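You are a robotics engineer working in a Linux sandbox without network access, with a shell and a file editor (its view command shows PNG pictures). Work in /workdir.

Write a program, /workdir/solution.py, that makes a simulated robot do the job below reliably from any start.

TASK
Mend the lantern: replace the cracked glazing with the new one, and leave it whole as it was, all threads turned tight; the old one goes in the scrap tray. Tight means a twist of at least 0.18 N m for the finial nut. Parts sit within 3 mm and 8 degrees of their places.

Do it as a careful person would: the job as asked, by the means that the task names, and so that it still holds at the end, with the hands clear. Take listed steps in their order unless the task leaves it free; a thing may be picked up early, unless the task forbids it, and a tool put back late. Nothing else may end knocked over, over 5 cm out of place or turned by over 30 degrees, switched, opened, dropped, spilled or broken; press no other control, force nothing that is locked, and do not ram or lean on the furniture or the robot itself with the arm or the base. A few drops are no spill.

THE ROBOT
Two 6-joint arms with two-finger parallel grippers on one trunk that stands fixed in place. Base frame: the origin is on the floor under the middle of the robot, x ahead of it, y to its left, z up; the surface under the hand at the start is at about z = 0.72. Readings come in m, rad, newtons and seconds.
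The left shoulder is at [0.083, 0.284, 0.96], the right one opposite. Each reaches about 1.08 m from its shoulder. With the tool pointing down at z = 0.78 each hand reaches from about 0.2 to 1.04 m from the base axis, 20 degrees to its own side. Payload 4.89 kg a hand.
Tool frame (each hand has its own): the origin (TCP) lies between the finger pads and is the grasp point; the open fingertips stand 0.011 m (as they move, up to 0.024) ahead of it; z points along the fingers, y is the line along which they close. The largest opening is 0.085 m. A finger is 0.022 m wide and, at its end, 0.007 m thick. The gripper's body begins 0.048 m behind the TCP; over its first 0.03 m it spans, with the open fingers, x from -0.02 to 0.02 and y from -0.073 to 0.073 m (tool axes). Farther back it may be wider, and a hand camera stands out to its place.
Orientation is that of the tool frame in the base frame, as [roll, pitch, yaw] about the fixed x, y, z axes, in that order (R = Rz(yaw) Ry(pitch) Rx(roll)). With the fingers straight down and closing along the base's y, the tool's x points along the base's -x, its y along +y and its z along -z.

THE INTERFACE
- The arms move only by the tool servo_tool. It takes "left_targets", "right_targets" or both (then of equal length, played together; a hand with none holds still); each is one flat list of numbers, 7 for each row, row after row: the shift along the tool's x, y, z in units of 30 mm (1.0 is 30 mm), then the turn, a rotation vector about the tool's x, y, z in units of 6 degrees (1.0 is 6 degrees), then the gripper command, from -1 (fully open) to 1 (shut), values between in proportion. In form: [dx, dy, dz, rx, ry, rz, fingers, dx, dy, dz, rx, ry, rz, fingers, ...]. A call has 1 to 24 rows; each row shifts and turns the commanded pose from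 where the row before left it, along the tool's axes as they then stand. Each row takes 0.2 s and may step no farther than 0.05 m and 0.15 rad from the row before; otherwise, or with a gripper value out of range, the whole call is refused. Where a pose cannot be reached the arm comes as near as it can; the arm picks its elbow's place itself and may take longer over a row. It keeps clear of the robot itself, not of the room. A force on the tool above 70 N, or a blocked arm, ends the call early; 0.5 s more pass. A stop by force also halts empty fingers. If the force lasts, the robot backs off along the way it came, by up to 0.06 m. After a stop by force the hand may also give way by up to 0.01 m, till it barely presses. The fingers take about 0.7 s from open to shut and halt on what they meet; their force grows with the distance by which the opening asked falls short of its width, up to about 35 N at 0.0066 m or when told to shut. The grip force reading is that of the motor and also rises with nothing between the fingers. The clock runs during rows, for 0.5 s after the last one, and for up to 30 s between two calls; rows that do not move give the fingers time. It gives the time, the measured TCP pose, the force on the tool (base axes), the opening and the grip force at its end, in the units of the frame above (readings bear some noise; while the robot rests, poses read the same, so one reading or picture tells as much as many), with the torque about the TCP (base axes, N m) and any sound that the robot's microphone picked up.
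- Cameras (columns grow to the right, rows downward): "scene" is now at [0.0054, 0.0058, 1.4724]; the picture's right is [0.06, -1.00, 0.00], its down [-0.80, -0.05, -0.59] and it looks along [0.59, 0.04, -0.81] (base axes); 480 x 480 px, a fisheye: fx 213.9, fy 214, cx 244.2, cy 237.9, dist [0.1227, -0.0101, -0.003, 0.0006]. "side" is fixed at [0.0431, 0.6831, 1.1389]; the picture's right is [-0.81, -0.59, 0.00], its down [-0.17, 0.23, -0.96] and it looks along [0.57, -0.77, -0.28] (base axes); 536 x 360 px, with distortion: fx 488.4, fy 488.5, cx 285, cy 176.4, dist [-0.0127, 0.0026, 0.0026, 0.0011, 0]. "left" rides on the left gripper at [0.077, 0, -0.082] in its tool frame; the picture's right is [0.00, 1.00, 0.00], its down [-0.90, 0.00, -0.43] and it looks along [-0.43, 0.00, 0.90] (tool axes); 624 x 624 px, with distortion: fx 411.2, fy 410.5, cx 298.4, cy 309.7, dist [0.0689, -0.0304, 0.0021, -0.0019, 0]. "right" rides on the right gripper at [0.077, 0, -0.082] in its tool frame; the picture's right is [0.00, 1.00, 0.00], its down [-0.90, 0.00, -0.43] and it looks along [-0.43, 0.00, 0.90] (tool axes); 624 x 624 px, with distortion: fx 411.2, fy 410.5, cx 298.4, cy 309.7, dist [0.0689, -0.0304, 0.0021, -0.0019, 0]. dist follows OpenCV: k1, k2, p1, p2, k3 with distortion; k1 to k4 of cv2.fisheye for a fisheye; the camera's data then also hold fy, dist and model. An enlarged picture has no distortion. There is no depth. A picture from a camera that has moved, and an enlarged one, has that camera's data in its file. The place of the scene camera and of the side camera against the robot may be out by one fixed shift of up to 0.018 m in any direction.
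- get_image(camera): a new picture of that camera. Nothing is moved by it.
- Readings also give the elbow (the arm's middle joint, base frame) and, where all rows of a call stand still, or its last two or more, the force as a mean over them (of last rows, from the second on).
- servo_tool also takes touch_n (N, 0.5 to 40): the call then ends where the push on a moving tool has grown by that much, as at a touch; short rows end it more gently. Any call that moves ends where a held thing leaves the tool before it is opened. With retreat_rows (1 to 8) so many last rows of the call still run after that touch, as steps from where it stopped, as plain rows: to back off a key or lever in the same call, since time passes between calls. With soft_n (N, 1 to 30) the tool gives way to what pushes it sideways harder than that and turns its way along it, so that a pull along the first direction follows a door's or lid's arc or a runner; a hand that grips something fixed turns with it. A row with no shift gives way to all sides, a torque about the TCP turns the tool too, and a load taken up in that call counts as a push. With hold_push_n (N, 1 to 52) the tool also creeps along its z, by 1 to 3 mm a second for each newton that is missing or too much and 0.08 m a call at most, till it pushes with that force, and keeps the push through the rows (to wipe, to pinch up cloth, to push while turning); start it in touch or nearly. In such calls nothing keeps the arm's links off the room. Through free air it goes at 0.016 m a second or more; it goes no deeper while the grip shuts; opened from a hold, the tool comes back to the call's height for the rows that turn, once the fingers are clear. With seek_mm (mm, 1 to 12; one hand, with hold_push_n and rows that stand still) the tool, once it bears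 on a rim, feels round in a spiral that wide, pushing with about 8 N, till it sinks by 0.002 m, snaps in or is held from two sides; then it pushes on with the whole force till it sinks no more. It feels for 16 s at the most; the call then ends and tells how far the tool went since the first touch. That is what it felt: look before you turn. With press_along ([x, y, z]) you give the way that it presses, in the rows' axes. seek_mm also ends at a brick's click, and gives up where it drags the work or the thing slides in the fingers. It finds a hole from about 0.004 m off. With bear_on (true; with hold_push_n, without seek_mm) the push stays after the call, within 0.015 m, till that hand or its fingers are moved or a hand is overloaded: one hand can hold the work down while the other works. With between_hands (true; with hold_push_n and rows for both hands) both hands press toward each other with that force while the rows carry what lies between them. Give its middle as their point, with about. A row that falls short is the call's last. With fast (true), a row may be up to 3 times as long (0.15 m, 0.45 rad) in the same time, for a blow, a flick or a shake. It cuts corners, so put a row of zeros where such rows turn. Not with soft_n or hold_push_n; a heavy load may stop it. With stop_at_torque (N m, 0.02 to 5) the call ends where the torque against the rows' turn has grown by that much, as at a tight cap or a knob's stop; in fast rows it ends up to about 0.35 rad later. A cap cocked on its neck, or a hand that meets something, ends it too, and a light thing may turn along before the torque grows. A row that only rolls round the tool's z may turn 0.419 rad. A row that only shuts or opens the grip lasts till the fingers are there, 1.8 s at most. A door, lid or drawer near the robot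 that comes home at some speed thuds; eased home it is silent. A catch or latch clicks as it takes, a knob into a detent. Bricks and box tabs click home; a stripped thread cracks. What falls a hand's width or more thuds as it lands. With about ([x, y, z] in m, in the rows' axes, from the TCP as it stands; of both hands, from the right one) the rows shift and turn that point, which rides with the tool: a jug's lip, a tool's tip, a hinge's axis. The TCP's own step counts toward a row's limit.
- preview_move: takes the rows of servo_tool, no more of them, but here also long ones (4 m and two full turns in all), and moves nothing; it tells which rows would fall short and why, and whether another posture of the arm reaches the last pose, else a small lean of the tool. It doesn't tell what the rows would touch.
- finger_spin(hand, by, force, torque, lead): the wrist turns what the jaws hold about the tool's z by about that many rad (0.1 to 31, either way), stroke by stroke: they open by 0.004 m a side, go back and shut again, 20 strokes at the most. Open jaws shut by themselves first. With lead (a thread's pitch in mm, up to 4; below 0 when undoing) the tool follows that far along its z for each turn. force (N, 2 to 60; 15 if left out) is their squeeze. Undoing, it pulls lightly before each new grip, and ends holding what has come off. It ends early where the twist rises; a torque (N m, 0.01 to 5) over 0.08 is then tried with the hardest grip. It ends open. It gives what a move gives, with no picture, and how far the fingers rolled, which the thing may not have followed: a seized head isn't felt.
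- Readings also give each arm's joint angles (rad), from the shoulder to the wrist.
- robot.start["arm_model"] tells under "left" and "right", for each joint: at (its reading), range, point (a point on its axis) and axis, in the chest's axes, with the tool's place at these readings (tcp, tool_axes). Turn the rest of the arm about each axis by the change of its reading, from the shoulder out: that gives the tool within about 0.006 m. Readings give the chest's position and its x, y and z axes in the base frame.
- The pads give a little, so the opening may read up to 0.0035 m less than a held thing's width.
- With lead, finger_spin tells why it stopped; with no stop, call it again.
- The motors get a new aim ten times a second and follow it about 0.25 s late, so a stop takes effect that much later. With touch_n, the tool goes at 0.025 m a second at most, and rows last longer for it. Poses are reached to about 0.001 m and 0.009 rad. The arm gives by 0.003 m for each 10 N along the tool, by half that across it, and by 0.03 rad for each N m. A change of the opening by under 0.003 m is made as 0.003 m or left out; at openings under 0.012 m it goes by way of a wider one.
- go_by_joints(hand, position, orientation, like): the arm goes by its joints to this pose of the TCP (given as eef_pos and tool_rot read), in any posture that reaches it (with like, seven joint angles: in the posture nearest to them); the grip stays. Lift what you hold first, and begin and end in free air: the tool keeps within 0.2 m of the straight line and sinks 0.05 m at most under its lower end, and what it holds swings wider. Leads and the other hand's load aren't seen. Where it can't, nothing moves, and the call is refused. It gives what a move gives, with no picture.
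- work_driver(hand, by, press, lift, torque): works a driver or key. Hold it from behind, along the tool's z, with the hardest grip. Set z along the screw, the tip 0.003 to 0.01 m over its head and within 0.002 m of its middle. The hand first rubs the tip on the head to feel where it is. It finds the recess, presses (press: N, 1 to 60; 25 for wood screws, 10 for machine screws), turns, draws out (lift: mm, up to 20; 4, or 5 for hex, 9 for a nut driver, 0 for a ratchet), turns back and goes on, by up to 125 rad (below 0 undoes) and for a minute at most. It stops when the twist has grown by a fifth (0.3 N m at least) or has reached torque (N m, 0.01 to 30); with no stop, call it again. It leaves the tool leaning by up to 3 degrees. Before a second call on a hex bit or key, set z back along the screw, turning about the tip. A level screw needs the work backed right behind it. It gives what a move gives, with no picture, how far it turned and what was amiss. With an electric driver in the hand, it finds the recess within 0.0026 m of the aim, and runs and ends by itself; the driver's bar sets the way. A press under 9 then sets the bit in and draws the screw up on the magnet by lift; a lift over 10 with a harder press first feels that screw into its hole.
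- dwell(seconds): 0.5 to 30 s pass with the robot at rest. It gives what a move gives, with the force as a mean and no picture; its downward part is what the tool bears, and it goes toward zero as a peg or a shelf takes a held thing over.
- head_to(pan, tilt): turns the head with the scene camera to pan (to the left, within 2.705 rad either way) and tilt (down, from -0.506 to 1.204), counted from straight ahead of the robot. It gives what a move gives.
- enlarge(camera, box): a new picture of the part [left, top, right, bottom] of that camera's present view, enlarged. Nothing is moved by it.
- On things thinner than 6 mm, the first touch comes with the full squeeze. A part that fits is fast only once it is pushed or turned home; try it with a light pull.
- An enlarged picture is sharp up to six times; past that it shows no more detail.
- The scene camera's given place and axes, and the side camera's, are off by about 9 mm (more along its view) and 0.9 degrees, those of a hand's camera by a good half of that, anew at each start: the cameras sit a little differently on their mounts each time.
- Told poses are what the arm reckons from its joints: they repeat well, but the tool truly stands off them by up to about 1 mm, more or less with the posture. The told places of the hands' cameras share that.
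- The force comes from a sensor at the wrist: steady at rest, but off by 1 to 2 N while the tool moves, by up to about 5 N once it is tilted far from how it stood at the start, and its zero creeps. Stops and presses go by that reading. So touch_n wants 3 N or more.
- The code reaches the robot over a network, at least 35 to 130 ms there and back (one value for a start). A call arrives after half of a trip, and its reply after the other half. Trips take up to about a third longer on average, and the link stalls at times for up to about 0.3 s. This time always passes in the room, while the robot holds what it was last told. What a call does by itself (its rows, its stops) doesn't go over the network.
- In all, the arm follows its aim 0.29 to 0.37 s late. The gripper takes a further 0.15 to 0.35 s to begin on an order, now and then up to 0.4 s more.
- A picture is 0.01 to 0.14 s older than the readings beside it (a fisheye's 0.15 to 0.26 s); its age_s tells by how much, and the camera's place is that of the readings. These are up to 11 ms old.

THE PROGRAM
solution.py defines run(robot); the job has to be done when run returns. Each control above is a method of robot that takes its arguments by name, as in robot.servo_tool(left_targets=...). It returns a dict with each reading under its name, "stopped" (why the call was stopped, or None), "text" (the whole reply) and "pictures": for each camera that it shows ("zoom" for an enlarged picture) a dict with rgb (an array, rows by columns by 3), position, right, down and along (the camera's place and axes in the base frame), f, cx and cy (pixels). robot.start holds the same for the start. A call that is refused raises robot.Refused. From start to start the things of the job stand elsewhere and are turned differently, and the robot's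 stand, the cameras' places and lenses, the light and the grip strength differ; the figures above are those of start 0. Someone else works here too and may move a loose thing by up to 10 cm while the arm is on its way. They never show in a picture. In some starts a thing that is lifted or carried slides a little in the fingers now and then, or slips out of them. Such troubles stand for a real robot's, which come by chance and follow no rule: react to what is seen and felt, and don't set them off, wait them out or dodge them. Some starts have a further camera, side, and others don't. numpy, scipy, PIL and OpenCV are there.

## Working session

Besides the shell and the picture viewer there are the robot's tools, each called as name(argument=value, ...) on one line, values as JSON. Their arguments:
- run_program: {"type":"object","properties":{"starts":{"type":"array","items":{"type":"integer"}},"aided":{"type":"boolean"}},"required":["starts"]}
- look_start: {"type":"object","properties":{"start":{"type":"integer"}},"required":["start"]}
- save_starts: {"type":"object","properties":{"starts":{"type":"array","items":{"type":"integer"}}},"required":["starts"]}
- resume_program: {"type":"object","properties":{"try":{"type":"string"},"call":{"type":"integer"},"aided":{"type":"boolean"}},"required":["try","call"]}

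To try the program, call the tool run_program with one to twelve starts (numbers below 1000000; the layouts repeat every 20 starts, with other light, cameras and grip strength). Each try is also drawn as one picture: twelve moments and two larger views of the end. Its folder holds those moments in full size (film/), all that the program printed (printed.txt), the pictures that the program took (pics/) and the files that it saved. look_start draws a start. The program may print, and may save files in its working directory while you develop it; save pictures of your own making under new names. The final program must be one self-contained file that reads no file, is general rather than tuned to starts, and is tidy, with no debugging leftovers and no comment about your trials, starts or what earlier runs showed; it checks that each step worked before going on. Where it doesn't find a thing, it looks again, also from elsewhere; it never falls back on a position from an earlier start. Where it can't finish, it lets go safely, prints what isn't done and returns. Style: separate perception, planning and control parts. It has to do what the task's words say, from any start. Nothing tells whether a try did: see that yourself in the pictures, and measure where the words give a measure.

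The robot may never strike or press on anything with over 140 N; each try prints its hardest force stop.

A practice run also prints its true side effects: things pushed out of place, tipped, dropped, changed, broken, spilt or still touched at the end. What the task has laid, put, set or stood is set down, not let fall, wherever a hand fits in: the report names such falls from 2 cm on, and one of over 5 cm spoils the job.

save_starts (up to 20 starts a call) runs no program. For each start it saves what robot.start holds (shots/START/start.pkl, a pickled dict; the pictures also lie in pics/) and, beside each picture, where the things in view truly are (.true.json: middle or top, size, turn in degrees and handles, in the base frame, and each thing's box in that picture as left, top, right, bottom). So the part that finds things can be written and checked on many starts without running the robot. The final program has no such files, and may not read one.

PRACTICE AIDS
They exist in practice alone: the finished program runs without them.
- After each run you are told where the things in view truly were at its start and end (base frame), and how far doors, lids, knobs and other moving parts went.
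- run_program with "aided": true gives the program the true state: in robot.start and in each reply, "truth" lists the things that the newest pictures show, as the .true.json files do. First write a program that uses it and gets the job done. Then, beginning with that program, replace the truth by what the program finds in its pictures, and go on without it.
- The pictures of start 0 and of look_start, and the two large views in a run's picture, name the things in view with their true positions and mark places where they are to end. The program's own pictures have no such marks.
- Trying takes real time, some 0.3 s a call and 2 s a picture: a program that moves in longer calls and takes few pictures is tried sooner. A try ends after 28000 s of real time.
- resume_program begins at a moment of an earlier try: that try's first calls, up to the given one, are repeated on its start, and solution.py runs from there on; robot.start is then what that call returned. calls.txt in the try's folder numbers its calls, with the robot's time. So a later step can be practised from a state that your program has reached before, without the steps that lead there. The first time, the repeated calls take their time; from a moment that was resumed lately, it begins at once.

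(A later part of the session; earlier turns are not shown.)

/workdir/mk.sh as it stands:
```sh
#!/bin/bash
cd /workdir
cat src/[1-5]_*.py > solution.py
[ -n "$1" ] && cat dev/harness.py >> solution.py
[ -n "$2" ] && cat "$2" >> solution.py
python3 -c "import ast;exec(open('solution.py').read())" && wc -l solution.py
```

```bash
cd /workdir; cat src/5_job.py; cat dev/harness.py dev/drop.py
```

```text
# ==================================================================================================
# The job
# ==================================================================================================

TRIES = 6
HEAD_TURNS = ((0, 0.9), (0.35, 0.85), (-0.35, 0.85), (0, 0.65), (0, 1.15))
EASY_REACH = 0.84


class Job:
    def __init__(self, robot):
        self.robot, self.bench = robot, None
        self.arms = [Arm(robot, side) for side in ("right", "left")]
        self.cameras = {arm: HandCamera(robot, arm) for arm in self.arms}
        self.arm, self.nut_twist = self.arms[0], 0.0

    @property
    def camera(self):
        return self.cameras[self.arm]

    @property
    def travel_height(self):
        return self.bench.travel_height(self.arm.thing, self.arm.grip)

    def steps(self):
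        """What is to be done, in order."""
        return [
            ("find the lantern, the tray and the new glazing", self.survey),
            ("take off the nut", lambda: self.put_aside(NUT)),
            ("take off the roof", lambda: self.put_aside(ROOF)),
            ("put the cracked glazing in the scrap tray", self.scrap),
            ("put on the new glazing", lambda: self.put_on(NEW_GLAZING)),
            ("put on the roof", lambda: self.put_on(ROOF)),
            ("put on the nut and turn it tight", self.fasten),
            ("check the finished work", self.inspect)]

    def attempt(self, step):
        """Do a step; after a trouble get the hand free and begin the step anew."""
        for tries_left in reversed(range(TRIES)):
            try:
                return step()
            except (Trouble, self.robot.Refused) as trouble:
                self.note(trouble)
                self.free_hand()
                if not tries_left:
                    raise Trouble(trouble) from trouble

    def note(self, trouble):
        print(f"Trouble: {trouble}.")
        if isinstance(trouble, Dropped):
            self.bench.lost[trouble.thing] = self.arm.tool

    # ---- Finding things -------------------------------------------------------------------------

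    def survey(self):
        for arm in self.arms:
            arm.travel(REST[arm.side], REST[arm.side].p[2])
        for pan, tilt in HEAD_TURNS:
            mat = find_mat(scene_view(self.robot, pan, tilt), TABLE_HEIGHT + MAT_THICKNESS)
            if mat:
                break
        else:
            raise Trouble("the mat with the work is not to be seen")
        bench = self.bench = Bench(*mat)
        self.find(FOOT)
        self.calibrate()
        floor = bench.poses[FOOT].p[2] - FOOT.shape.depth()
        self.travel(hand_pose(bench.mat([-0.06, 0, 0.37])))
        bench.mat, bench.mat_half = (find_mat(self.camera.look(), floor)
                                     or (bench.mat.at_height(floor), bench.mat_half))
        self.find(TRAY)
        self.find(NEW_GLAZING)

    def calibrate(self):
        camera, bench = self.camera, self.bench
        lantern, views = bench.poses[FOOT], []
        camera.mount_error = Pose()
        for pose in calibration_poses(lantern.p):
            self.travel(pose)
            views.append(camera.look(lantern.p, 0.1))
        camera.mount_error, bench.poses[FOOT] = calibrate(views, bench.shape_of(FOOT), lantern)
        camera.calibrated = True

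    def others(self, thing):
        """What may hide a thing from the camera."""
        held = [(self.arm.thing.shape, self.arm.held_pose)] if self.arm.thing else []
        return self.bench.placed(but=thing) + held

    def see(self, thing, expected):
        """The pose of a thing if it shows near the expected one, else None."""
        shape = self.bench.shape_of(thing)
        view = self.camera.look(expected.p, shape.radius + 0.02)
        if thing is TRAY:
            return find_tray(view, self.bench.floor, self.others(thing))
        return follow(view, thing, shape, expected, self.others(thing)).pose_if_good()

    def still_there(self, thing):
        """Look at a thing that stands by itself and note how it stands."""
        pose = self.see(thing, self.bench.poses[thing])
        if pose is not None:
            self.bench.poses[thing] = pose
        return pose is not None

    def look_from(self, viewpoint):
        """Go to a viewpoint if it is in reach. Tells whether it is."""
        self.arm.rise(self.travel_height)
        in_reach = self.arm.reaches(viewpoint)
        if in_reach:
            self.travel(viewpoint)
        return in_reach

    def find(self, thing):
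        """Look for a thing from above, from one viewpoint after the other."""
        bench = self.bench
        last = bench.poses.pop(thing, None) or bench.lost.get(thing, bench.mat)
        bench.lost[thing] = last
        for viewpoint in bench.viewpoints(last.p):
            pose = self.scan(thing) if self.look_from(viewpoint) else None
            if pose is not None:
                bench.poses[thing] = pose
                return
        raise Trouble(f"the {thing.name} is not to be found")

    def scan(self, thing):
        """The pose of a thing anywhere in the camera's view, or None."""
        bench, others, shape = self.bench, self.others(thing), self.bench.shape_of(thing)
        wide = self.camera.look()
        if thing is TRAY:
            return find_tray(wide, bench.floor, others)
        height = bench.floor + shape.depth()
        spots = find_brass(wide, height + (0.04 if thing is FOOT else 0), others)
        spots = [np.r_[spot[:2], height] for spot in spots if bench.may_hold(spot)][:4]
        fit = best_fit(recognise(self.camera.look(spot, shape.radius + 0.04), thing, shape, spot, others)
                       for spot in spots)
        if thing is FOOT or fit.quality > SURE_FIT:
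            return fit.pose_if_good()
        return self.examine(thing, spots)

    def examine(self, thing, spots):
        """The pose of a part that is on the lantern or lies in any way at a spot, or None."""
        bench, seat = self.bench, self.bench.seat_of(thing).p
        suspects = [(spot, functools.partial(fallen_guesses, thing, spot, bench.floor)) for spot in spots]
        if thing.layer == len(bench.stack):
            perch = (seat, lambda view: perched_guesses(thing, seat))
            suspects.insert(sum(np.linalg.norm((spot - seat)[:2]) > 0.06 for spot in spots[:1]), perch)
        for spot, guesses_for in suspects:
            views = [self.camera.look(spot, thing.shape.radius + 0.035)
                     for viewpoint in bench.side_views(spot) if self.look_from(viewpoint)]
            pose = recognise_tipped(views, thing, guesses_for, self.others(thing)).pose_if_good()
            if pose is not None:
                return pose
        return None

    def hover_over(self, thing, pose_over):
        """Go to the pose that belongs over a standing thing, and follow it if it was moved."""
        for _ in range(TRIES):
            if thing in self.bench.poses:
                self.travel(pose_over())
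                if self.still_there(thing):
                    return
            self.find(thing)
        raise Trouble(f"the {thing.name} is not where it was seen")

    # ---- Handling -------------------------------------------------------------------------------

    def travel(self, goal):
        by_leaflet = self.bench.behind_mat(goal.p) or self.bench.behind_mat(self.arm.aim.p)
        self.arm.travel(goal, self.travel_height + (0.13 if by_leaflet else 0))

    def above(self, point):
        return hand_pose(point).at_height(self.travel_height)

    def planner(self, thing):
        return Planner(self.bench, thing, self.arm.base)

    def first_in_reach(self, options, tool_for):
        """The first of the ranked options for which the arm reaches its hand pose."""
        for option in options[:12] + options[12::len(options) // 20 + 1]:
            if self.arm.reaches(tool_for(option)):
                return option
        raise Trouble("the hand has no room")

    def choose_arm(self, point):
        """Bring the arm that suits a point into use and send the other one to rest."""
        spans = {arm: np.linalg.norm((point - arm.base)[:2]) for arm in self.arms}
        arm = min(self.arms, key=lambda arm: max(spans[arm], EASY_REACH))
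        if arm is not self.arm:
            self.travel(REST[self.arm.side])
            self.arm = arm
        if not self.camera.calibrated:
            self.hover_over(FOOT, lambda: self.above(self.bench.poses[FOOT].p))
            self.calibrate()

    def close_in(self, thing):
        """Bring the open fingers round a thing. Gives its pose and the grip to be had."""
        bench = self.bench
        standing = FOOT if thing in bench.stack else thing
        for _ in range(TRIES):
            if standing not in bench.poses:
                self.find(standing)
            self.choose_arm(bench.pose_of(thing).p)
            self.arm.open(thing.width + FINGER_PLAY)
            self.hover_over(standing, lambda: self.above(bench.pose_of(thing).p))
            pose, planner = settled(thing, bench.pose_of(thing)), self.planner(thing)
            grip = self.first_in_reach(planner.plain_grips(pose) or planner.righting_grips(pose),
                                       lambda grip: pose @ grip.hold.inverse())
            pose = self.approach(thing, pose, grip)
            if pose is not None:
                return pose, grip
            self.find(standing)
        raise Trouble(f"the fingers did not get round the {thing.name}")

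    def approach(self, thing, pose, grip):
        """Move in for a grip, looking again on the way. Gives the thing's pose or None."""
        arm, touched = self.arm, False
        arm.open(grip.width + FINGER_PLAY)
        self.travel((pose @ grip.hold.inverse()).backed(APPROACH))
        for _ in range(4):
            pose = self.see(thing, pose)
            if pose is None:
                break
            tool = settled(thing, pose) @ grip.hold.inverse()
            if np.linalg.norm(tool.p - arm.aim.p) < (0.003 if touched else 0.0015):
                return pose
            if touched:
                break
            touched = arm.probe(tool, 0.005, 6)
        arm.move(arm.aim.backed(0.02), 0.01)
        return None

    def pick(self, thing):
        """Lift a thing from the lantern or from wherever it is."""
        pose, grip = self.close_in(thing)
        arm, bench = self.arm, self.bench
        if thing is NUT and grip.usual and bench.on_thread(pose):
            NutDriver(arm).undo(pose.p[2] - bench.seat_of(NUT).p[2])
        elif not arm.shut(grip.width):
            raise Trouble(f"the fingers missed the {thing.name}")
        bench.forget(thing)
        arm.thing, arm.grip = thing, grip
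        if arm.probe(arm.aim.backed(max(thing.entry + 0.004, 0.02)), 0.004, 15):
            raise Trouble(f"the {thing.name} sticks")
        arm.rise(self.travel_height)
        self.check_hold()

    def take(self, thing):
        """Get a thing into its usual grip; one that lies or is cramped is first stood elsewhere."""
        for _ in range(TRIES):
            self.pick(thing)
            if self.arm.grip.usual:
                return
            self.park()
        raise Trouble(f"the {thing.name} does not stand up")

    def check_hold(self):
        """Measure how the held thing sits between the fingers. Tells whether it shows there."""
        arm = self.arm
        hold = self.camera.measure_hold(arm.thing, arm.grip.hold)
        if hold is None:
            arm.play([arm.row()], arm.aim)
        else:
            arm.grip = arm.grip._replace(hold=hold, width=arm.opening)
        return hold is not None

    def plan_carry(self, options):
        """The first of the poses that the held thing gets to, and the hand pose high over it."""
        to_tool = self.arm.grip.hold.inverse()
        pose = self.first_in_reach(options, lambda option: option @ to_tool)
        return pose, (pose @ to_tool).at_height(self.travel_height)

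    def over_any_turn(self, pose):
        return self.plan_carry(self.planner(self.arm.thing).turns(pose, self.arm.grip))[1]

    def lower(self, pose):
        """Lower the held thing toward a pose till it touches. Gives how high over it it stays."""
        arm = self.arm
        pose = nearest_alike(arm.thing, pose, arm.held_pose)
        touched = arm.probe(arm.aim_for(pose.shifted(-0.005 * Z)), 0.003, 5)
        self.check_hold()
        if not touched:
            raise Trouble(f"the {arm.thing.name} found nothing to stand on")
        return arm.held_pose.p[2] - pose.p[2]

    def let_go(self):
        """Open, draw back and see how the thing has come to rest."""
        arm, thing = self.arm, self.arm.thing
        self.bench.poses[thing] = arm.held_pose
        arm.open(arm.opening + FINGER_PLAY)
        arm.move(arm.aim.backed(APPROACH), 0.015)
        if not self.still_there(thing):
            self.find(thing)

    def set_down(self, pose):
        """Leave the held thing at a pose under the hand."""
        arm = self.arm
        pose = nearest_alike(arm.thing, pose, arm.held_pose)
        arm.move(arm.aim_for(pose.shifted(0.06 * Z)), 0.02)
        self.check_hold()
        if self.lower(pose) > 0.008:
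            self.bench.blocked.append(pose.p)
            raise Trouble(f"something is in the way of the {arm.thing.name}")
        self.let_go()

    def park(self):
        """Leave the held thing at a clear place, as upright as the grip allows."""
        place, over = self.plan_carry(self.planner(self.arm.thing).places(self.arm.grip))
        self.travel(over)
        self.set_down(place)

    def leave_below(self):
        """Lower the held thing onto whatever is under it and let go."""
        self.arm.probe(self.arm.aim.at_height(self.bench.floor), 0.004, 5)
        self.let_go()

    def seat(self, height):
        """Bring the held part onto the lantern, till it is about this high over its seat."""
        arm, bench, thing = self.arm, self.bench, self.arm.thing
        self.hover_over(FOOT, lambda: self.over_any_turn(bench.seat_of(thing)))
        for _ in range(4):
            for _ in range(2):
                if not self.check_hold():
                    raise Trouble(f"the {thing.name} does not show between the fingers")
                seat = nearest_alike(thing, bench.seat_of(thing), arm.held_pose)
                arm.move(arm.aim_for(seat.shifted((thing.entry + 0.01) * Z)), 0.012)
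                if not self.still_there(FOOT):
                    raise Trouble("the lantern is not under the hand")
            goal = bench.seat_of(thing).shifted(height * Z)
            if self.lower(goal) > 0.0015:
                arm.feel_in()
                self.check_hold()
            if arm.held_pose.p[2] - goal.p[2] < 0.0015:
                return
            arm.move(arm.aim.shifted(0.008 * Z), 0.004)
        raise Trouble(f"the {thing.name} does not go onto its seat")

    def free_hand(self):
        """Set down whatever is held, open the fingers and lift the hand clear."""
        arm = self.arm
        for set_down in (self.park, self.park, self.leave_below, self.leave_below):
            try:
                if arm.thing:
                    arm.rise(self.travel_height)
                    set_down()
                if arm.fingers == SHUT:
                    arm.open(arm.opening + FINGER_PLAY)
                if self.bench:
                    arm.rise(self.travel_height)
                return
            except (Trouble, self.robot.Refused) as trouble:
                self.note(trouble)

    # ---- The steps ------------------------------------------------------------------------------

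    def put_aside(self, thing):
        self.pick(thing)
        self.park()

    def scrap(self):
        bench = self.bench
        self.take(OLD_GLAZING)
        self.hover_over(TRAY, lambda: self.over_any_turn(bench.scrap_place()))
        self.set_down(bench.scrap_place())
        if not self.is_scrapped():
            raise Trouble("the cracked glazing is not in the tray")

    def is_scrapped(self):
        return (self.still_there(TRAY) and self.still_there(OLD_GLAZING)
                and self.bench.in_tray(self.bench.poses[OLD_GLAZING].p))

    def put_on(self, thing):
        self.take(thing)
        self.seat(0.0)
        self.let_go()
        self.confirm_seated(thing)

    def fasten(self):
        self.take(NUT)
        self.seat(THREAD_LENGTH)
        self.let_go()
        pose, grip = self.close_in(NUT)
        arm, driver = self.arm, NutDriver(self.arm)
        if not (grip.usual and self.bench.on_thread(pose)):
            raise Trouble("the nut did not stay on the post")
        driver.run_down(pose.p[2] - self.bench.seat_of(NUT).p[2])
        self.nut_twist = driver.tighten()
        arm.move(arm.aim.backed(APPROACH), 0.01)
        if self.nut_twist < driver.ENOUGH:
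            raise Trouble("the nut is not tight")
        self.confirm_seated(NUT)

    def confirm_seated(self, thing):
        bench = self.bench
        if not (self.still_there(FOOT) and self.still_there(thing) and bench.is_seated(thing)):
            raise Trouble(f"the {thing.name} does not sit right")
        bench.forget(thing)
        bench.stack += (thing,)

    def inspect(self):
        """A last look at the tray and at the lantern; then the hand is taken well clear."""
        bench = self.bench
        self.hover_over(TRAY, lambda: self.above(bench.poses[TRAY].p))
        self.hover_over(OLD_GLAZING, lambda: self.above(bench.poses[OLD_GLAZING].p))
        if not bench.in_tray(bench.poses[OLD_GLAZING].p):
            self.scrap()
        self.hover_over(FOOT, lambda: self.above(bench.poses[FOOT].p))
        self.travel(REST[self.arm.side])


def run(robot):
    job = Job(robot)
    steps = job.steps()
    for number, (_, step) in enumerate(steps):
        try:
            job.attempt(step)
        except Trouble as trouble:
            print(f"Giving up: {trouble}.")
            print("Not done: " + "; ".join(name for name, _ in steps[number:]) + ".")
            return
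    print(f"The lantern is mended; its nut stood a twist of {job.nut_twist:.2f} N m.")


# ---- development harness ----
import pickle as _pickle, contextlib as _ctx, traceback as _tb, time as _time, sys as _sys
_LOG=[]; _S={}
np.set_printoptions(suppress=True,precision=1,linewidth=200)
_NAMES={NUT:'finial nut',ROOF:'lantern roof',OLD_GLAZING:'cracked glazing',NEW_GLAZING:'new glazing',FOOT:'lantern foot',TRAY:'scrap tray'}
def _where(n=3):
    return '<'.join([f.name for f in _tb.extract_stack() if f.name[0] not in '_<' and f.name not in('call','look','play','run','attempt','wrapper')][::-1][:n])
class _Spy:
    def __init__(s,r): s._r=r; s.start=r.start; s.Refused=r.Refused; s.T={}
    def __getattr__(s,name):
        f=getattr(s._r,name)
        def call(**kw):
            try: r=f(**kw)
            except s.Refused as e: print('   REFUSED',name,_where(),e); raise
            T={x['name']:x for x in r.get('truth',[])}; s.T.update(T); _S['n']=_S.get('n',0)+1
            j=_S.get('job')
            if name=='enlarge':
                pic=dict(r['pictures']['zoom']); pic['rgb']=cv2.imencode('.png',pic['rgb'])[1]; me=j.camera.mount_error; a=j.arm
                _LOG.append(dict(tag=_where(2),side=kw['camera'],pos=a.tool.p,rot=a.tool.R,width=a.opening,pic=pic,truth=T,me=(me.p,me.R)))
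            if name=='servo_tool':
                d='left' if 'left_targets' in kw else 'right'; opt={k:v for k,v in kw.items() if 'targets' not in k}
                heard=[x for x in r['text'].split('\n') if 'heard' in x]
                if r['stopped'] and 'lower' not in _where() or heard or 'seek_mm' in opt or np.linalg.norm(r[d+'_wrist_force'])>5 :
                    print(f"   c{_S['n']} t{r['t']} {_where()} {r[d+'_eef_pos']} F{r[d+'_wrist_force']} T{r[d+'_torque'][2]} w{r[d+'_width']}",(r['stopped'] or '')[:90],heard or '')
            if name=='preview_move' and 'every' not in r['text']: print('   preview',_where(),r['text'][:120])
            return r
        return call
def _err(thing,pose):
    t=_S['spy'].T.get(_NAMES[thing])
    return '' if not t or pose is None else f"err {(pose.p-t['centre'])*1000} tilt {t['tilt']}"
def _fmt(p): return 'None' if p is None else f"{p.p*1000} lean {np.degrees(p.lean):.1f} yaw {np.degrees(p.yaw):.1f}"
def _wrap(o,name,after):
    f=getattr(o,name) if not isinstance(o,dict) else o[name]
    def wrapper(*a,**k):
        t=_time.process_time(); r=f(*a,**k); after(a,r,_time.process_time()-t); return r
    o.__setitem__(name,wrapper) if isinstance(o,dict) else setattr(o,name,wrapper)
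_wrap(globals(),'fit_shape',lambda a,r,t:_S.__setitem__('q',r.quality))
_wrap(Job,'see',lambda a,r,t:print(f"p{len(_LOG)-1} c{_S['n']} see {a[1].name} [{_where(2)}] q{_S['q']:.2f} {_fmt(r)} {_err(a[1],r)}"))
_wrap(Job,'scan',lambda a,r,t:print(f"p{len(_LOG)-1} c{_S['n']} scan {a[1].name} q{_S.get('bq',0):.2f} {_fmt(r)} {_err(a[1],r)} cpu {t:.1f}"))
_wrap(globals(),'best_fit',lambda a,r,t:_S.__setitem__('bq',r.quality))
def _lag(a,r,t):
    w=_where(2)
    if 0: print('   lag',w,(a[0].aim.p-a[0].tool.p)*1000,turn_vector(a[0].aim.R@a[0].tool.R.T)*1000)
_wrap(Arm,'move',_lag)
_wrap(HandCamera,'measure_hold',lambda a,r,t:print(f"p{len(_LOG)-1} c{_S['n']} hold {a[1].name} [{_where(3)[11:]}] q{_S['q']:.2f}",None if r is None else f"{r.p*1000} lean {180-np.degrees(r.lean):.1f} at {(a[0].arm.tool@r).p*1000} {_err(a[1],a[0].arm.tool@r)}"))
_wrap(Job,'lower',lambda a,r,t:print(f"lower {a[0].arm.thing.name} [{_where(1)}] off {(a[0].arm.held_pose.p-a[1].p)*1000}"))
_wrap(Job,'calibrate',lambda a,r,t:print('calibrated',a[0].arm.side,a[0].camera.mount_error.p*1000,_fmt(a[0].bench.poses[FOOT]),_err(FOOT,a[0].bench.poses[FOOT])))
def _app(f):
    def wrapper(j,th,pose,g):
        tool=pose@g.hold.inverse(); w=g.hold(th.waist*Z); r=best_rest(th,g)
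        print(f"grip {th.name} {j.arm.side} usual {g.usual} slant {np.degrees(slant(tool)):.0f} head {np.degrees(heading(tool)):.0f} w {g.width*1000:.0f} across {w[0]*1000:.0f} depth {(finger_tip(g.width)-w[2])*1000:.0f} rest {r and np.degrees(r[0]):.0f} room {j.planner(th).room(tool,g.width)*1000:.1f}")
        return f(j,th,pose,g)
    return wrapper
Job.approach=_app(Job.approach)
_wrap(Job,'plan_carry',lambda a,r,t:print(f"carry {a[0].arm.thing.name} to {_fmt(r[0])} slant {np.degrees(slant(r[1])):.0f} axis {r[1].axis} of {len(a[1])}"))
_wrap(globals(),'recognise_tipped',lambda a,r,t:print(f"p{len(_LOG)-1} tipped {a[1].name} views {len(a[0])} q{r.quality:.2f} {_fmt(r.pose)} {_err(a[1],r.pose)} cpu {t:.0f}"))
_wrap(Job,'__init__',lambda a,r,t:_S.__setitem__('job',a[0]))
_run=run
def run(robot):
    _S['spy']=_Spy(robot)
    try:
        with open('out.txt','w') as f, _ctx.redirect_stdout(f):
            try: globals().get('_experiment',_run)(_S['spy'])
            except Exception: _tb.print_exc(file=f)
    finally: _pickle.dump(_LOG,open('log.pkl','wb'))
    lines=open('out.txt').read().split('\n')
    print('\n'.join(l[:150] for l in lines[:-3] if l.startswith(('Trouble','Giving','Trace','EXP  ')))[-1500:]); print('\n'.join(l[:150] for l in lines[-3:]))


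# ---- drop experiment: each part is let fall once, tilted, to practise the recovery ----
_rng=None; _done=set(); DROP=(NUT,ROOF,OLD_GLAZING,NEW_GLAZING); TILT=(0.3,1.0); SPREAD=0.16
def _pick(f):
    def wrapper(j,th):
        global _rng
        f(j,th)
        if _rng is None: _rng=np.random.default_rng(int(j.robot.start['pictures']['scene']['rgb'].sum())%100000)
        if th in _done or th not in DROP: return
        _done.add(th); a=j.arm; L=j.bench.poses[FOOT].p
        goal={NUT:(.115,-.2),ROOF:(.115,-.12),OLD_GLAZING:(0,-.165),NEW_GLAZING:(0,.17)}[th]
        p=L+np.r_[goal,0]*_rng.uniform(.35,1); p[2]=a.aim.p[2]
        way=_rng.choice([-1,1]); ang=_rng.uniform(*TILT)
        a.move(hand_pose(p,_rng.uniform(-1,1),way*ang*X))
        a.fingers=-1.0; a.reply=j.robot.servo_tool(**a.targets([a.row()]*5))
        print(f"EXP drop {th.name} at {(p-L)*1000} tilt {np.degrees(ang):.0f}")
        a.fingers=SHUT; a.aim=a.tool; a.play([a.row()],a.aim)
    return wrapper
Job.pick=_pick(Job.pick)
def _rep(a,r,t):
    th=a[1]
    if th in _done and (th,1) not in _done:
        _done.add((th,1)); p=a[0].bench.poses[th]; print(f"EXP  found at {(p.p-a[0].bench.poses[FOOT].at_height(.729).p)*1000} lean {np.degrees(p.lean):.0f} {_err(th,p)}")
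_wrap(Job,'find',_rep)
```

```bash
cd /workdir; ./mk.sh; cp -r src /tmp/src_016; ls runs | tail -8; nproc
```

```text
1542 solution.py
015_start7
015_start72
016_start0
016_start10
016_start11
016_start12
016_start15
016_start7
2
```

run_program(starts=[100,101,102,103])

```text
start 100: the program ran to its end; ended at 519 s after 386 calls; force stops 0; side effects: none; picture: runs/017_start100/film.png
truly, at the start (base frame, m): new glazing middle [0.504, 0.278, 0.757], turned 34.0 degrees; lantern roof middle [0.49, 0.05, 0.846], turned -90.0 degrees; finial nut middle [0.49, 0.05, 0.874], turned -90.0 degrees; cracked glazing middle [0.49, 0.05, 0.811], turned -90.0 degrees; lantern scrap top [0.49, -0.115, 0.733], turned -90.0 degrees; scrap tray middle [0.49, -0.115, 0.74], turned -90.0 degrees; lantern foot middle [0.49, 0.05, 0.799], turned -90.0 degrees; stern lantern board middle [0.54, 0.05, 0.724], turned -90.0 degrees
truly, at the end (base frame, m): new glazing middle [0.485, 0.049, 0.811], turned 29.0 degrees; lantern roof middle [0.485, 0.049, 0.846], turned -91.0 degrees; finial nut middle [0.485, 0.049, 0.874], turned -42.0 degrees; cracked glazing middle [0.487, -0.116, 0.761], turned -90.0 degrees; lantern scrap top [0.487, -0.116, 0.733], turned -90.0 degrees
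The lantern is mended; its nut stood a twist of 0.34 N m.

start 101: the program ran to its end; ended at 539 s after 412 calls; force stops 0; side effects: none; picture: runs/017_start101/film.png
truly, at the start (base frame, m): new glazing middle [0.601, 0.081, 0.757], turned -21.0 degrees; lantern roof middle [0.59, -0.05, 0.846], turned -90.0 degrees; finial nut middle [0.59, -0.05, 0.874], turned -90.0 degrees; cracked glazing middle [0.59, -0.05, 0.811], turned -90.0 degrees; lantern scrap top [0.59, -0.215, 0.733], turned -90.0 degrees; scrap tray middle [0.59, -0.215, 0.74], turned -90.0 degrees; lantern foot middle [0.59, -0.05, 0.799], turned -90.0 degrees; stern lantern board middle [0.64, -0.05, 0.724], turned -90.0 degrees
truly, at the end (base frame, m): new glazing middle [0.589, -0.049, 0.811], turned 30.0 degrees; lantern roof middle [0.59, -0.049, 0.846], turned -90.0 degrees; finial nut middle [0.589, -0.049, 0.874], turned -10.0 degrees; cracked glazing middle [0.593, -0.215, 0.761], turned -90.0 degrees; lantern scrap top [0.59, -0.215, 0.733], turned -90.0 degrees
Trouble: the new glazing slipped out of the fingers.
The lantern is mended; its nut stood a twist of 0.34 N m.

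start 102: the program ran to its end; ended at 584 s after 414 calls; force stops 0; side effects: none; picture: runs/017_start102/film.png
truly, at the start (base frame, m): new glazing middle [0.662, 0.174, 0.757], turned 166.0 degrees; lantern roof middle [0.64, -0.05, 0.846], turned -90.0 degrees; finial nut middle [0.64, -0.05, 0.874], turned -90.0 degrees; cracked glazing middle [0.64, -0.05, 0.811], turned -90.0 degrees; lantern scrap top [0.64, -0.215, 0.733], turned -90.0 degrees; scrap tray middle [0.64, -0.215, 0.74], turned -90.0 degrees; lantern foot middle [0.64, -0.05, 0.799], turned -90.0 degrees; stern lantern board middle [0.69, -0.05, 0.724], turned -90.0 degrees
truly, at the end (base frame, m): new glazing middle [0.64, -0.053, 0.811], turned 150.0 degrees; lantern roof middle [0.64, -0.052, 0.846], turned -90.0 degrees; finial nut middle [0.64, -0.052, 0.874], turned -10.0 degrees; cracked glazing middle [0.642, -0.215, 0.761], turned -90.0 degrees; lantern scrap top [0.64, -0.216, 0.733], turned -90.0 degrees
The lantern is mended; its nut stood a twist of 0.32 N m.

start 103: the program ran to its end; ended at 513 s after 371 calls; force stops 0; side effects: none; picture: runs/017_start103/film.png
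truly, at the start (base frame, m): new glazing middle [0.555, 0.016, 0.757], turned 178.0 degrees; lantern roof middle [0.54, -0.1, 0.846], turned -90.0 degrees; finial nut middle [0.54, -0.1, 0.874], turned -90.0 degrees; cracked glazing middle [0.54, -0.1, 0.811], turned -90.0 degrees; lantern scrap top [0.54, -0.265, 0.733], turned -90.0 degrees; scrap tray middle [0.54, -0.265, 0.74], turned -90.0 degrees; lantern foot middle [0.54, -0.1, 0.799], turned -90.0 degrees; stern lantern board middle [0.59, -0.1, 0.724], turned -90.0 degrees
truly, at the end (base frame, m): new glazing middle [0.541, -0.1, 0.811], turned 150.0 degrees; lantern roof middle [0.541, -0.1, 0.846], turned -90.0 degrees; finial nut middle [0.54, -0.1, 0.874], turned -8.0 degrees; cracked glazing middle [0.543, -0.265, 0.761], turned -90.0 degrees; lantern scrap top [0.54, -0.265, 0.733], turned -90.0 degrees; scrap tray middle [0.54, -0.265, 0.74], turned -90.0 degrees
The lantern is mended; its nut stood a twist of 0.32 N m.
```

View /workdir/runs/017_start101/film.png

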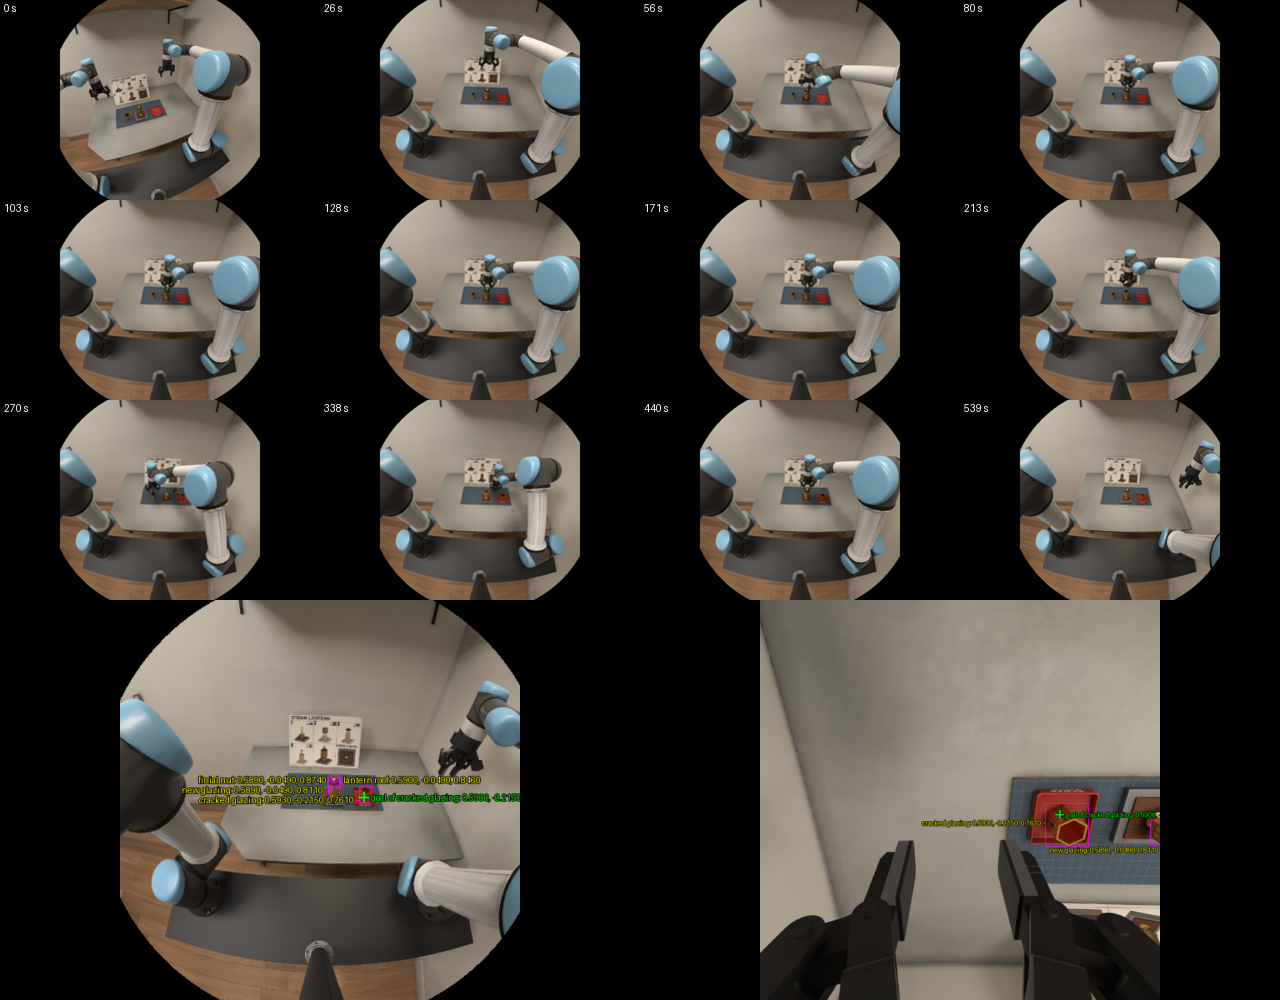

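```bash
cd /workdir; cut -c1-200 runs/016_start11/out.txt | head -50
```

```text
p5 c17 scan lantern q0.88 [643.8  45.7 794.8] lean 0.1 yaw 0.1 err [ 3.8 -4.3 -4.2] tilt 0 cpu 10.7
calibrated right [ 3.5 -1.8 -4.7] [639.   50.8 798.2] lean 0.0 yaw 0.3 err [-1.   0.8 -0.8] tilt 0
p13 c48 scan scrap tray q0.78 [ 640.2 -116.3  739.2] lean 0.0 yaw 0.2 err [ 0.2 -1.3 -0.8] tilt 0 cpu 0.1
p15 c53 scan new glazing q0.91 [682.9 217.  756.8] lean 0.2 yaw 14.4 err [-2.1  1.  -0.2] tilt 0 cpu 0.7
p16 c57 see lantern [still_there<hover_over] q0.84 [639.   50.6 798.4] lean 0.1 yaw 0.2 err [-1.   0.6 -0.6] tilt 0
grip finial nut right usual True slant 0 head 0 w 25 across 0 depth 5 rest 0 room 6.2
p17 c63 see finial nut [approach<close_in] q0.89 [639.2  50.5 873.5] lean 0.1 yaw -14.5 err [-0.8  0.5 -0.5] tilt 0
p18 c65 see finial nut [approach<close_in] q0.80 [639.1  50.5 873.4] lean 0.0 yaw -14.7 err [-0.9  0.5 -0.6] tilt 0
   c109 t150.7 strain<comes_free<undo [0.6391, 0.05, 0.8909] F[-0.5, 0.3, -9.1] T0.0 w0.0252  
p19 c122 hold finial nut [pick<put_aside] q0.77 [-0.  -0.9 11.9] lean 0.1 at [639.3  51.3 902.9] err [-0.7  1.3 -0.1] tilt 0
   c125 t182.1 put_aside [0.7064, -0.0663, 0.9147] F[0.4, -1.5, 1.4] T0.01 w0.0852  ['heard: thud']
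EXP drop finial nut at [  67.2 -116.8  116.8] tilt 41
Trouble: the finial nut slipped out of the fingers.
p21 c134 scan finial nut q0.96 [712.   34.9 744.5] lean 0.2 yaw 28.5 err [-2.   0.9  0.5] tilt 0 cpu 0.5
EXP  found at [ 73.  -15.7  15.5] lean 0 err [-2.   0.9  0.5] tilt 0
p22 c138 see finial nut [still_there<hover_over] q0.90 [712.8  34.7 745.7] lean 0.2 yaw 29.8 err [-1.2  0.7  1.7] tilt 0
grip finial nut right usual True slant 0 head 180 w 25 across 0 depth 5 rest 0 room 2.8
p23 c144 see finial nut [approach<close_in] q0.89 [713.9  34.4 744.6] lean 0.6 yaw 29.6 err [-0.1  0.4  0.6] tilt 0
   c145 t207.4 probe<approach<close_in [0.713, 0.0349, 0.7708] F[0.2, -0.1, 0.4] T0.01 w0.0408 stopped in row 9 (right hand): the force on the tool changed by as much as was asked; the  
p24 c146 see finial nut [approach<close_in] q0.90 [713.9  34.2 743.8] lean 0.5 yaw 29.7 err [-0.1  0.2 -0.2] tilt 0
p26 c154 scan finial nut q0.93 [712.3  35.  745.7] lean 0.1 yaw 0.6 err [-1.7  1.   1.7] tilt 0 cpu 0.5
p27 c158 see finial nut [still_there<hover_over] q0.90 [712.5  34.5 745.7] lean 0.1 yaw -0.6 err [-1.5  0.5  1.7] tilt 0
grip finial nut right usual True slant 0 head 179 w 25 across 0 depth 5 rest 0 room 2.8
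p28 c164 see finial nut [approach<close_in] q0.88 [713.9  34.6 744.3] lean 0.6 yaw -0.2 err [-0.1  0.6  0.3] tilt 0
   c165 t234.4 probe<approach<close_in [0.7126, 0.0361, 0.7707] F[-0.2, 0.1, 0.3] T0.01 w0.0408 stopped in row 10 (right hand): the force on the tool changed by as much as was asked; the 
p29 c166 see finial nut [approach<close_in] q0.89 [714.3  34.4 743.9] lean 0.5 yaw -0.3 err [ 0.3  0.4 -0.1] tilt 0
p31 c174 scan finial nut q0.93 [712.   34.8 745.8] lean 0.1 yaw -0.5 err [-2.   0.8  1.8] tilt 0 cpu 0.6
p32 c178 see finial nut [still_there<hover_over] q0.91 [713.   34.7 745.5] lean 0.1 yaw -0.3 err [-1.   0.7  1.5] tilt 0
grip finial nut right usual True slant 0 head 180 w 25 across 0 depth 5 rest 0 room 2.9
p33 c184 see finial nut [approach<close_in] q0.88 [713.9  34.4 744.5] lean 0.6 yaw -0.4 err [-0.1  0.4  0.5] tilt 0
   c185 t261.1 probe<approach<close_in [0.7135, 0.0345, 0.7711] F[0.0, 0.1, 0.2] T0.02 w0.0408 stopped in row 9 (right hand): the force on the tool changed by as much as was asked; the  
p34 c186 see finial nut [approach<close_in] q0.90 [714.   34.2 744. ] lean 0.5 yaw 0.1 err [0.  0.2 0. ] tilt 0
p36 c193 scan finial nut q0.93 [712.2  34.7 745.8] lean 0.1 yaw -0.4 err [-1.8  0.7  1.8] tilt 0 cpu 0.5
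p37 c197 see finial nut [still_there<hover_over] q0.91 [712.7  34.7 745.6] lean 0.1 yaw -0.4 err [-1.3  0.7  1.6] tilt 0
grip finial nut right usual True slant 0 head 180 w 25 across 0 depth 5 rest 0 room 2.7
p38 c203 see finial nut [approach<close_in] q0.89 [714.1  34.3 744.4] lean 0.6 yaw -0.4 err [0.1 0.3 0.4] tilt 0
   c204 t287.0 probe<approach<close_in [0.7128, 0.0351, 0.7709] F[0.0, 0.1, 0.8] T0.03 w0.0408 stopped in row 9 (right hand): the force on the tool changed by as much as was asked; the  
p39 c205 see finial nut [approach<close_in] q0.89 [713.9  34.2 744.2] lean 0.5 yaw -0.6 err [-0.1  0.2  0.2] tilt 0
p41 c213 scan finial nut q0.93 [711.9  35.1 746.1] lean 0.2 yaw 0.3 err [-2.1  1.1  2.1] tilt 0 cpu 0.6
p42 c217 see finial nut [still_there<hover_over] q0.90 [712.9  34.6 745.5] lean 0.1 yaw -0.6 err [-1.1  0.6  1.5] tilt 0
grip finial nut right usual True slant 0 head 179 w 25 across 0 depth 5 rest 0 room 2.8
p43 c223 see finial nut [approach<close_in] q0.89 [713.9  34.4 744.3] lean 0.6 yaw -0.2 err [-0.1  0.4  0.3] tilt 0
   c224 t313.8 probe<approach<close_in [0.7131, 0.0348, 0.7709] F[0.1, 0.2, 0.4] T0.02 w0.0408 stopped in row 9 (right hand): the force on the tool changed by as much as was asked; the  
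p44 c225 see finial nut [approach<close_in] q0.90 [714.1  34.2 744. ] lean 0.5 yaw -0.9 err [ 0.1  0.2 -0. ] tilt 0
p46 c233 scan finial nut q0.93 [712.1  34.9 745.5] lean 0.1 yaw 0.9 err [-1.9  0.9  1.5] tilt 0 cpu 0.5
p47 c237 see finial nut [still_there<hover_over] q0.91 [712.5  34.6 745.1] lean 0.2 yaw -0.3 err [-1.5  0.6  1.1] tilt 0
grip finial nut right usual True slant 0 head 180 w 25 across 0 depth 5 rest 0 room 2.3
p48 c243 see finial nut [approach<close_in] q0.85 [714.   34.5 744.4] lean 0.6 yaw -0.1 err [0.  0.5 0.4] tilt 0
   c244 t340.7 probe<approach<close_in [0.7152, 0.0358, 0.7702] F[0.0, -0.1, -0.2] T0.01 w0.0408 stopped in row 9 (right hand): the force on the tool changed by as much as was asked; the  
p49 c245 see finial nut [approach<close_in] q0.90 [714.   34.4 744.1] lean 0.5 yaw -0.3 err [-0.   0.4  0.1] tilt 0
```

```bash
cd /workdir; cut -c1-190 runs/016_start10/out.txt | grep -v "see lantern\|^   preview" | sed -n 6,75p
```

```text
p17 c65 see finial nut [approach<close_in] q0.88 [489.4 -50.4 874.9] lean 0.2 yaw 14.8 err [-0.6 -0.4  0.9] tilt 0
p18 c67 see finial nut [approach<close_in] q0.85 [489.4 -50.7 874.7] lean 0.1 yaw 14.9 err [-0.6 -0.7  0.7] tilt 0
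   c105 t142.2 strain<comes_free<undo [0.4896, -0.0503, 0.8927] F[0.6, 0.2, -9.2] T0.03 w0.0252  
   c115 t159.5 strain<comes_free<undo [0.4894, -0.0505, 0.8935] F[0.8, 0.3, -9.5] T0.03 w0.0252  
p19 c128 hold finial nut [pick<put_aside] q0.78 [-0.1  0.9 13.3] lean 0.2 at [488.8 -51.4 903.8] err [-0.2 -0.4 -0.2] tilt 0
   c130 t187.7 put_aside [0.566, -0.1866, 0.917] F[-0.5, 0.4, -0.1] T0.04 w0.0853  ['heard: thud']
EXP drop finial nut at [  77.5 -134.9  117.4] tilt 24
Trouble: the finial nut slipped out of the fingers.
p24 tipped finial nut views 3 q0.79 [ 534.6 -214.5  741. ] lean 120.8 yaw -38.6 err [-0.4 -2.5  3. ] tilt 121 cpu 28
p24 c151 scan finial nut q0.79 [ 534.6 -214.5  741. ] lean 120.8 yaw -38.6 err [-0.4 -2.5  3. ] tilt 121 cpu 28.9
EXP  found at [  45.1 -163.7   12. ] lean 121 err [-0.4 -2.5  3. ] tilt 121
p25 c155 see finial nut [still_there<hover_over] q0.77 [ 533.9 -212.9  740.5] lean 120.3 yaw -38.9 err [-1.1 -0.9  2.5] tilt 121
grip finial nut right usual False slant 30 head -100 w 25 across -4 depth 5 rest 30 room 4.5
p26 c161 see finial nut [approach<close_in] q0.85 [ 534.6 -212.9  738.7] lean 120.9 yaw -39.6 err [-0.4 -0.9  0.7] tilt 121
   c162 t253.5 probe<approach<close_in [0.5385, -0.195, 0.7761] F[-0.5, 0.7, 1.6] T0.11 w0.0407 stopped in row 8 (right hand): the force on the tool changed by as much as was asked; the  
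p27 c163 see finial nut [approach<close_in] q0.81 [ 534.4 -213.   738.8] lean 121.1 yaw -39.6 err [-0.6 -1.   0.8] tilt 121
p32 tipped finial nut views 3 q0.78 [ 534.6 -213.6  738.8] lean 121.0 yaw -11.3 err [-0.4 -1.6  0.8] tilt 121 cpu 26
p32 c182 scan finial nut q0.78 [ 534.6 -213.6  738.8] lean 121.0 yaw -11.3 err [-0.4 -1.6  0.8] tilt 121 cpu 26.2
p33 c186 see finial nut [still_there<hover_over] q0.79 [ 534.1 -212.8  739.8] lean 120.2 yaw -10.6 err [-0.9 -0.8  1.8] tilt 121
grip finial nut right usual False slant 30 head -100 w 25 across -4 depth 5 rest 30 room 4.5
p34 c192 see finial nut [approach<close_in] q0.78 [ 534.5 -212.8  738.9] lean 120.4 yaw -9.6 err [-0.5 -0.8  0.9] tilt 121
   c193 t314.8 probe<approach<close_in [0.5374, -0.1959, 0.7757] F[0.3, 0.3, 1.4] T0.06 w0.0407 stopped in row 8 (right hand): the force on the tool changed by as much as was asked; the  
p35 c194 see finial nut [approach<close_in] q0.82 [ 534.4 -212.8  738.9] lean 120.5 yaw -9.7 err [-0.6 -0.8  0.9] tilt 121
p40 tipped finial nut views 3 q0.78 [ 534.4 -213.6  738.6] lean 121.1 yaw -9.7 err [-0.6 -1.6  0.6] tilt 121 cpu 26
p40 c213 scan finial nut q0.78 [ 534.4 -213.6  738.6] lean 121.1 yaw -9.7 err [-0.6 -1.6  0.6] tilt 121 cpu 26.4
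p41 c217 see finial nut [still_there<hover_over] q0.78 [ 534.1 -213.1  739.7] lean 120.3 yaw -10.1 err [-0.9 -1.1  1.7] tilt 121
grip finial nut right usual False slant 30 head -100 w 25 across -4 depth 5 rest 30 room 4.4
p42 c223 see finial nut [approach<close_in] q0.82 [ 534.5 -213.1  738.9] lean 121.1 yaw -9.6 err [-0.5 -1.1  0.9] tilt 121
   c224 t376.5 probe<approach<close_in [0.5381, -0.1958, 0.7758] F[-0.7, 1.0, 1.2] T0.09 w0.0412 stopped in row 7 (right hand): the force on the tool changed by as much as was asked; the  
p43 c225 see finial nut [approach<close_in] q0.83 [ 534.4 -212.8  738.8] lean 121.1 yaw -9.8 err [-0.6 -0.8  0.8] tilt 121
p48 tipped finial nut views 3 q0.79 [ 534.7 -214.7  740.8] lean 120.8 yaw -39.7 err [-0.3 -2.7  2.8] tilt 121 cpu 27
p48 c245 scan finial nut q0.79 [ 534.7 -214.7  740.8] lean 120.8 yaw -39.7 err [-0.3 -2.7  2.8] tilt 121 cpu 27.6
p49 c249 see finial nut [still_there<hover_over] q0.77 [ 533.6 -213.2  740.4] lean 120.3 yaw -39.6 err [-1.4 -1.2  2.4] tilt 121
grip finial nut right usual False slant 30 head -100 w 25 across -4 depth 5 rest 30 room 4.3
p50 c256 see finial nut [approach<close_in] q0.71 [ 534.5 -212.8  738.8] lean 120.3 yaw -39.5 err [-0.5 -0.8  0.8] tilt 121
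   c257 t441.6 probe<approach<close_in [0.5379, -0.1974, 0.7757] F[0.0, 0.4, 2.0] T0.08 w0.0407 stopped in row 8 (right hand): the force on the tool changed by as much as was asked; the  
p51 c258 see finial nut [approach<close_in] q0.80 [ 534.4 -212.8  739. ] lean 120.4 yaw -39.6 err [-0.6 -0.8  1. ] tilt 121
p56 tipped finial nut views 3 q0.79 [ 534.5 -214.6  740.9] lean 120.7 yaw -10.2 err [-0.5 -2.6  2.9] tilt 121 cpu 26
p56 c277 scan finial nut q0.79 [ 534.5 -214.6  740.9] lean 120.7 yaw -10.2 err [-0.5 -2.6  2.9] tilt 121 cpu 26.6
p57 c281 see finial nut [still_there<hover_over] q0.78 [ 533.6 -213.1  740.7] lean 120.3 yaw -9.7 err [-1.4 -1.1  2.7] tilt 121
grip finial nut right usual False slant 30 head -100 w 25 across -4 depth 5 rest 30 room 3.6
p58 c287 see finial nut [approach<close_in] q0.72 [ 534.4 -212.4  739.1] lean 120.2 yaw -9.4 err [-0.6 -0.4  1.1] tilt 121
   c288 t503.5 probe<approach<close_in [0.5366, -0.1954, 0.7757] F[-0.5, 0.3, 1.8] T0.08 w0.0407 stopped in row 8 (right hand): the force on the tool changed by as much as was asked; the  
p59 c289 see finial nut [approach<close_in] q0.74 [ 534.3 -212.8  738.8] lean 120.3 yaw -9.7 err [-0.7 -0.8  0.8] tilt 121
p64 tipped finial nut views 3 q0.79 [ 534.5 -213.6  738.1] lean 121.1 yaw -9.7 err [-0.5 -1.6  0.1] tilt 121 cpu 25
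p64 c308 scan finial nut q0.79 [ 534.5 -213.6  738.1] lean 121.1 yaw -9.7 err [-0.5 -1.6  0.1] tilt 121 cpu 26.2
p65 c312 see finial nut [still_there<hover_over] q0.77 [ 534.1 -213.   739.9] lean 120.3 yaw -9.8 err [-0.9 -1.   1.9] tilt 121
grip finial nut right usual False slant 30 head -100 w 25 across -4 depth 5 rest 30 room 4.3
p66 c318 see finial nut [approach<close_in] q0.82 [ 534.5 -213.   738.6] lean 121.1 yaw -10.2 err [-0.5 -1.   0.6] tilt 121
   c319 t564.7 probe<approach<close_in [0.5385, -0.1959, 0.7758] F[0.0, 0.2, 1.6] T0.08 w0.0407 stopped in row 8 (right hand): the force on the tool changed by as much as was asked; the  
p67 c320 see finial nut [approach<close_in] q0.75 [ 534.6 -212.8  738.8] lean 120.3 yaw -9.5 err [-0.4 -0.8  0.8] tilt 121
p72 tipped finial nut views 3 q0.72 [ 534.3 -212.5  737. ] lean 120.9 yaw -11.4 err [-0.7 -0.5 -1. ] tilt 121 cpu 24
p72 c339 scan finial nut q0.72 [ 534.3 -212.5  737. ] lean 120.9 yaw -11.4 err [-0.7 -0.5 -1. ] tilt 121 cpu 24.4
Trouble: the fingers did not get round the finial nut.
p73 c343 see finial nut [still_there<hover_over] q0.77 [ 533.9 -213.1  740.1] lean 120.3 yaw -10.7 err [-1.1 -1.1  2.1] tilt 121
grip finial nut right usual False slant 30 head -100 w 25 across -4 depth 5 rest 30 room 4.2
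p74 c349 see finial nut [approach<close_in] q0.80 [ 534.2 -213.4  738.6] lean 121.5 yaw -10.0 err [-0.8 -1.4  0.6] tilt 121
   c350 t624.1 probe<approach<close_in [0.5374, -0.1961, 0.776] F[-1.0, 0.2, 2.6] T0.12 w0.0407 stopped in row 8 (right hand): the force on the tool changed by as much as was asked; the  
p75 c351 see finial nut [approach<close_in] q0.86 [ 534.6 -212.9  738.7] lean 121.1 yaw -10.0 err [-0.4 -0.9  0.7] tilt 121
p80 tipped finial nut views 3 q0.76 [ 534.5 -213.8  739. ] lean 121.0 yaw -9.9 err [-0.5 -1.8  1. ] tilt 121 cpu 26
p80 c370 scan finial nut q0.76 [ 534.5 -213.8  739. ] lean 121.0 yaw -9.9 err [-0.5 -1.8  1. ] tilt 121 cpu 26.3
p81 c374 see finial nut [still_there<hover_over] q0.77 [ 534. -213.  740.] lean 120.2 yaw -9.9 err [-1. -1.  2.] tilt 121
grip finial nut right usual False slant 30 head -100 w 25 across -4 depth 5 rest 30 room 4.3
p82 c381 see finial nut [approach<close_in] q0.73 [ 534.7 -212.7  739. ] lean 120.3 yaw -9.5 err [-0.3 -0.7  1. ] tilt 121
   c382 t686.5 probe<approach<close_in [0.5373, -0.196, 0.7757] F[-0.3, 0.0, 2.4] T0.07 w0.0407 stopped in row 8 (right hand): the force on the tool changed by as much as was asked; the  
p83 c383 see finial nut [approach<close_in] q0.82 [ 534.5 -212.8  738.9] lean 120.5 yaw -9.6 err [-0.5 -0.8  0.9] tilt 121
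p88 tipped finial nut views 3 q0.74 [ 534.6 -214.4  740.6] lean 120.8 yaw -10.1 err [-0.4 -2.4  2.6] tilt 121 cpu 25
p88 c403 scan finial nut q0.74 [ 534.6 -214.4  740.6] lean 120.8 yaw -10.1 err [-0.4 -2.4  2.6] tilt 121 cpu 25.4
p89 c407 see finial nut [still_there<hover_over] q0.77 [ 533.9 -212.8  740.4] lean 120.3 yaw -9.8 err [-1.1 -0.8  2.4] tilt 121
grip finial nut right usual False slant 30 head -100 w 25 across -4 depth 5 rest 30 room 3.9
```

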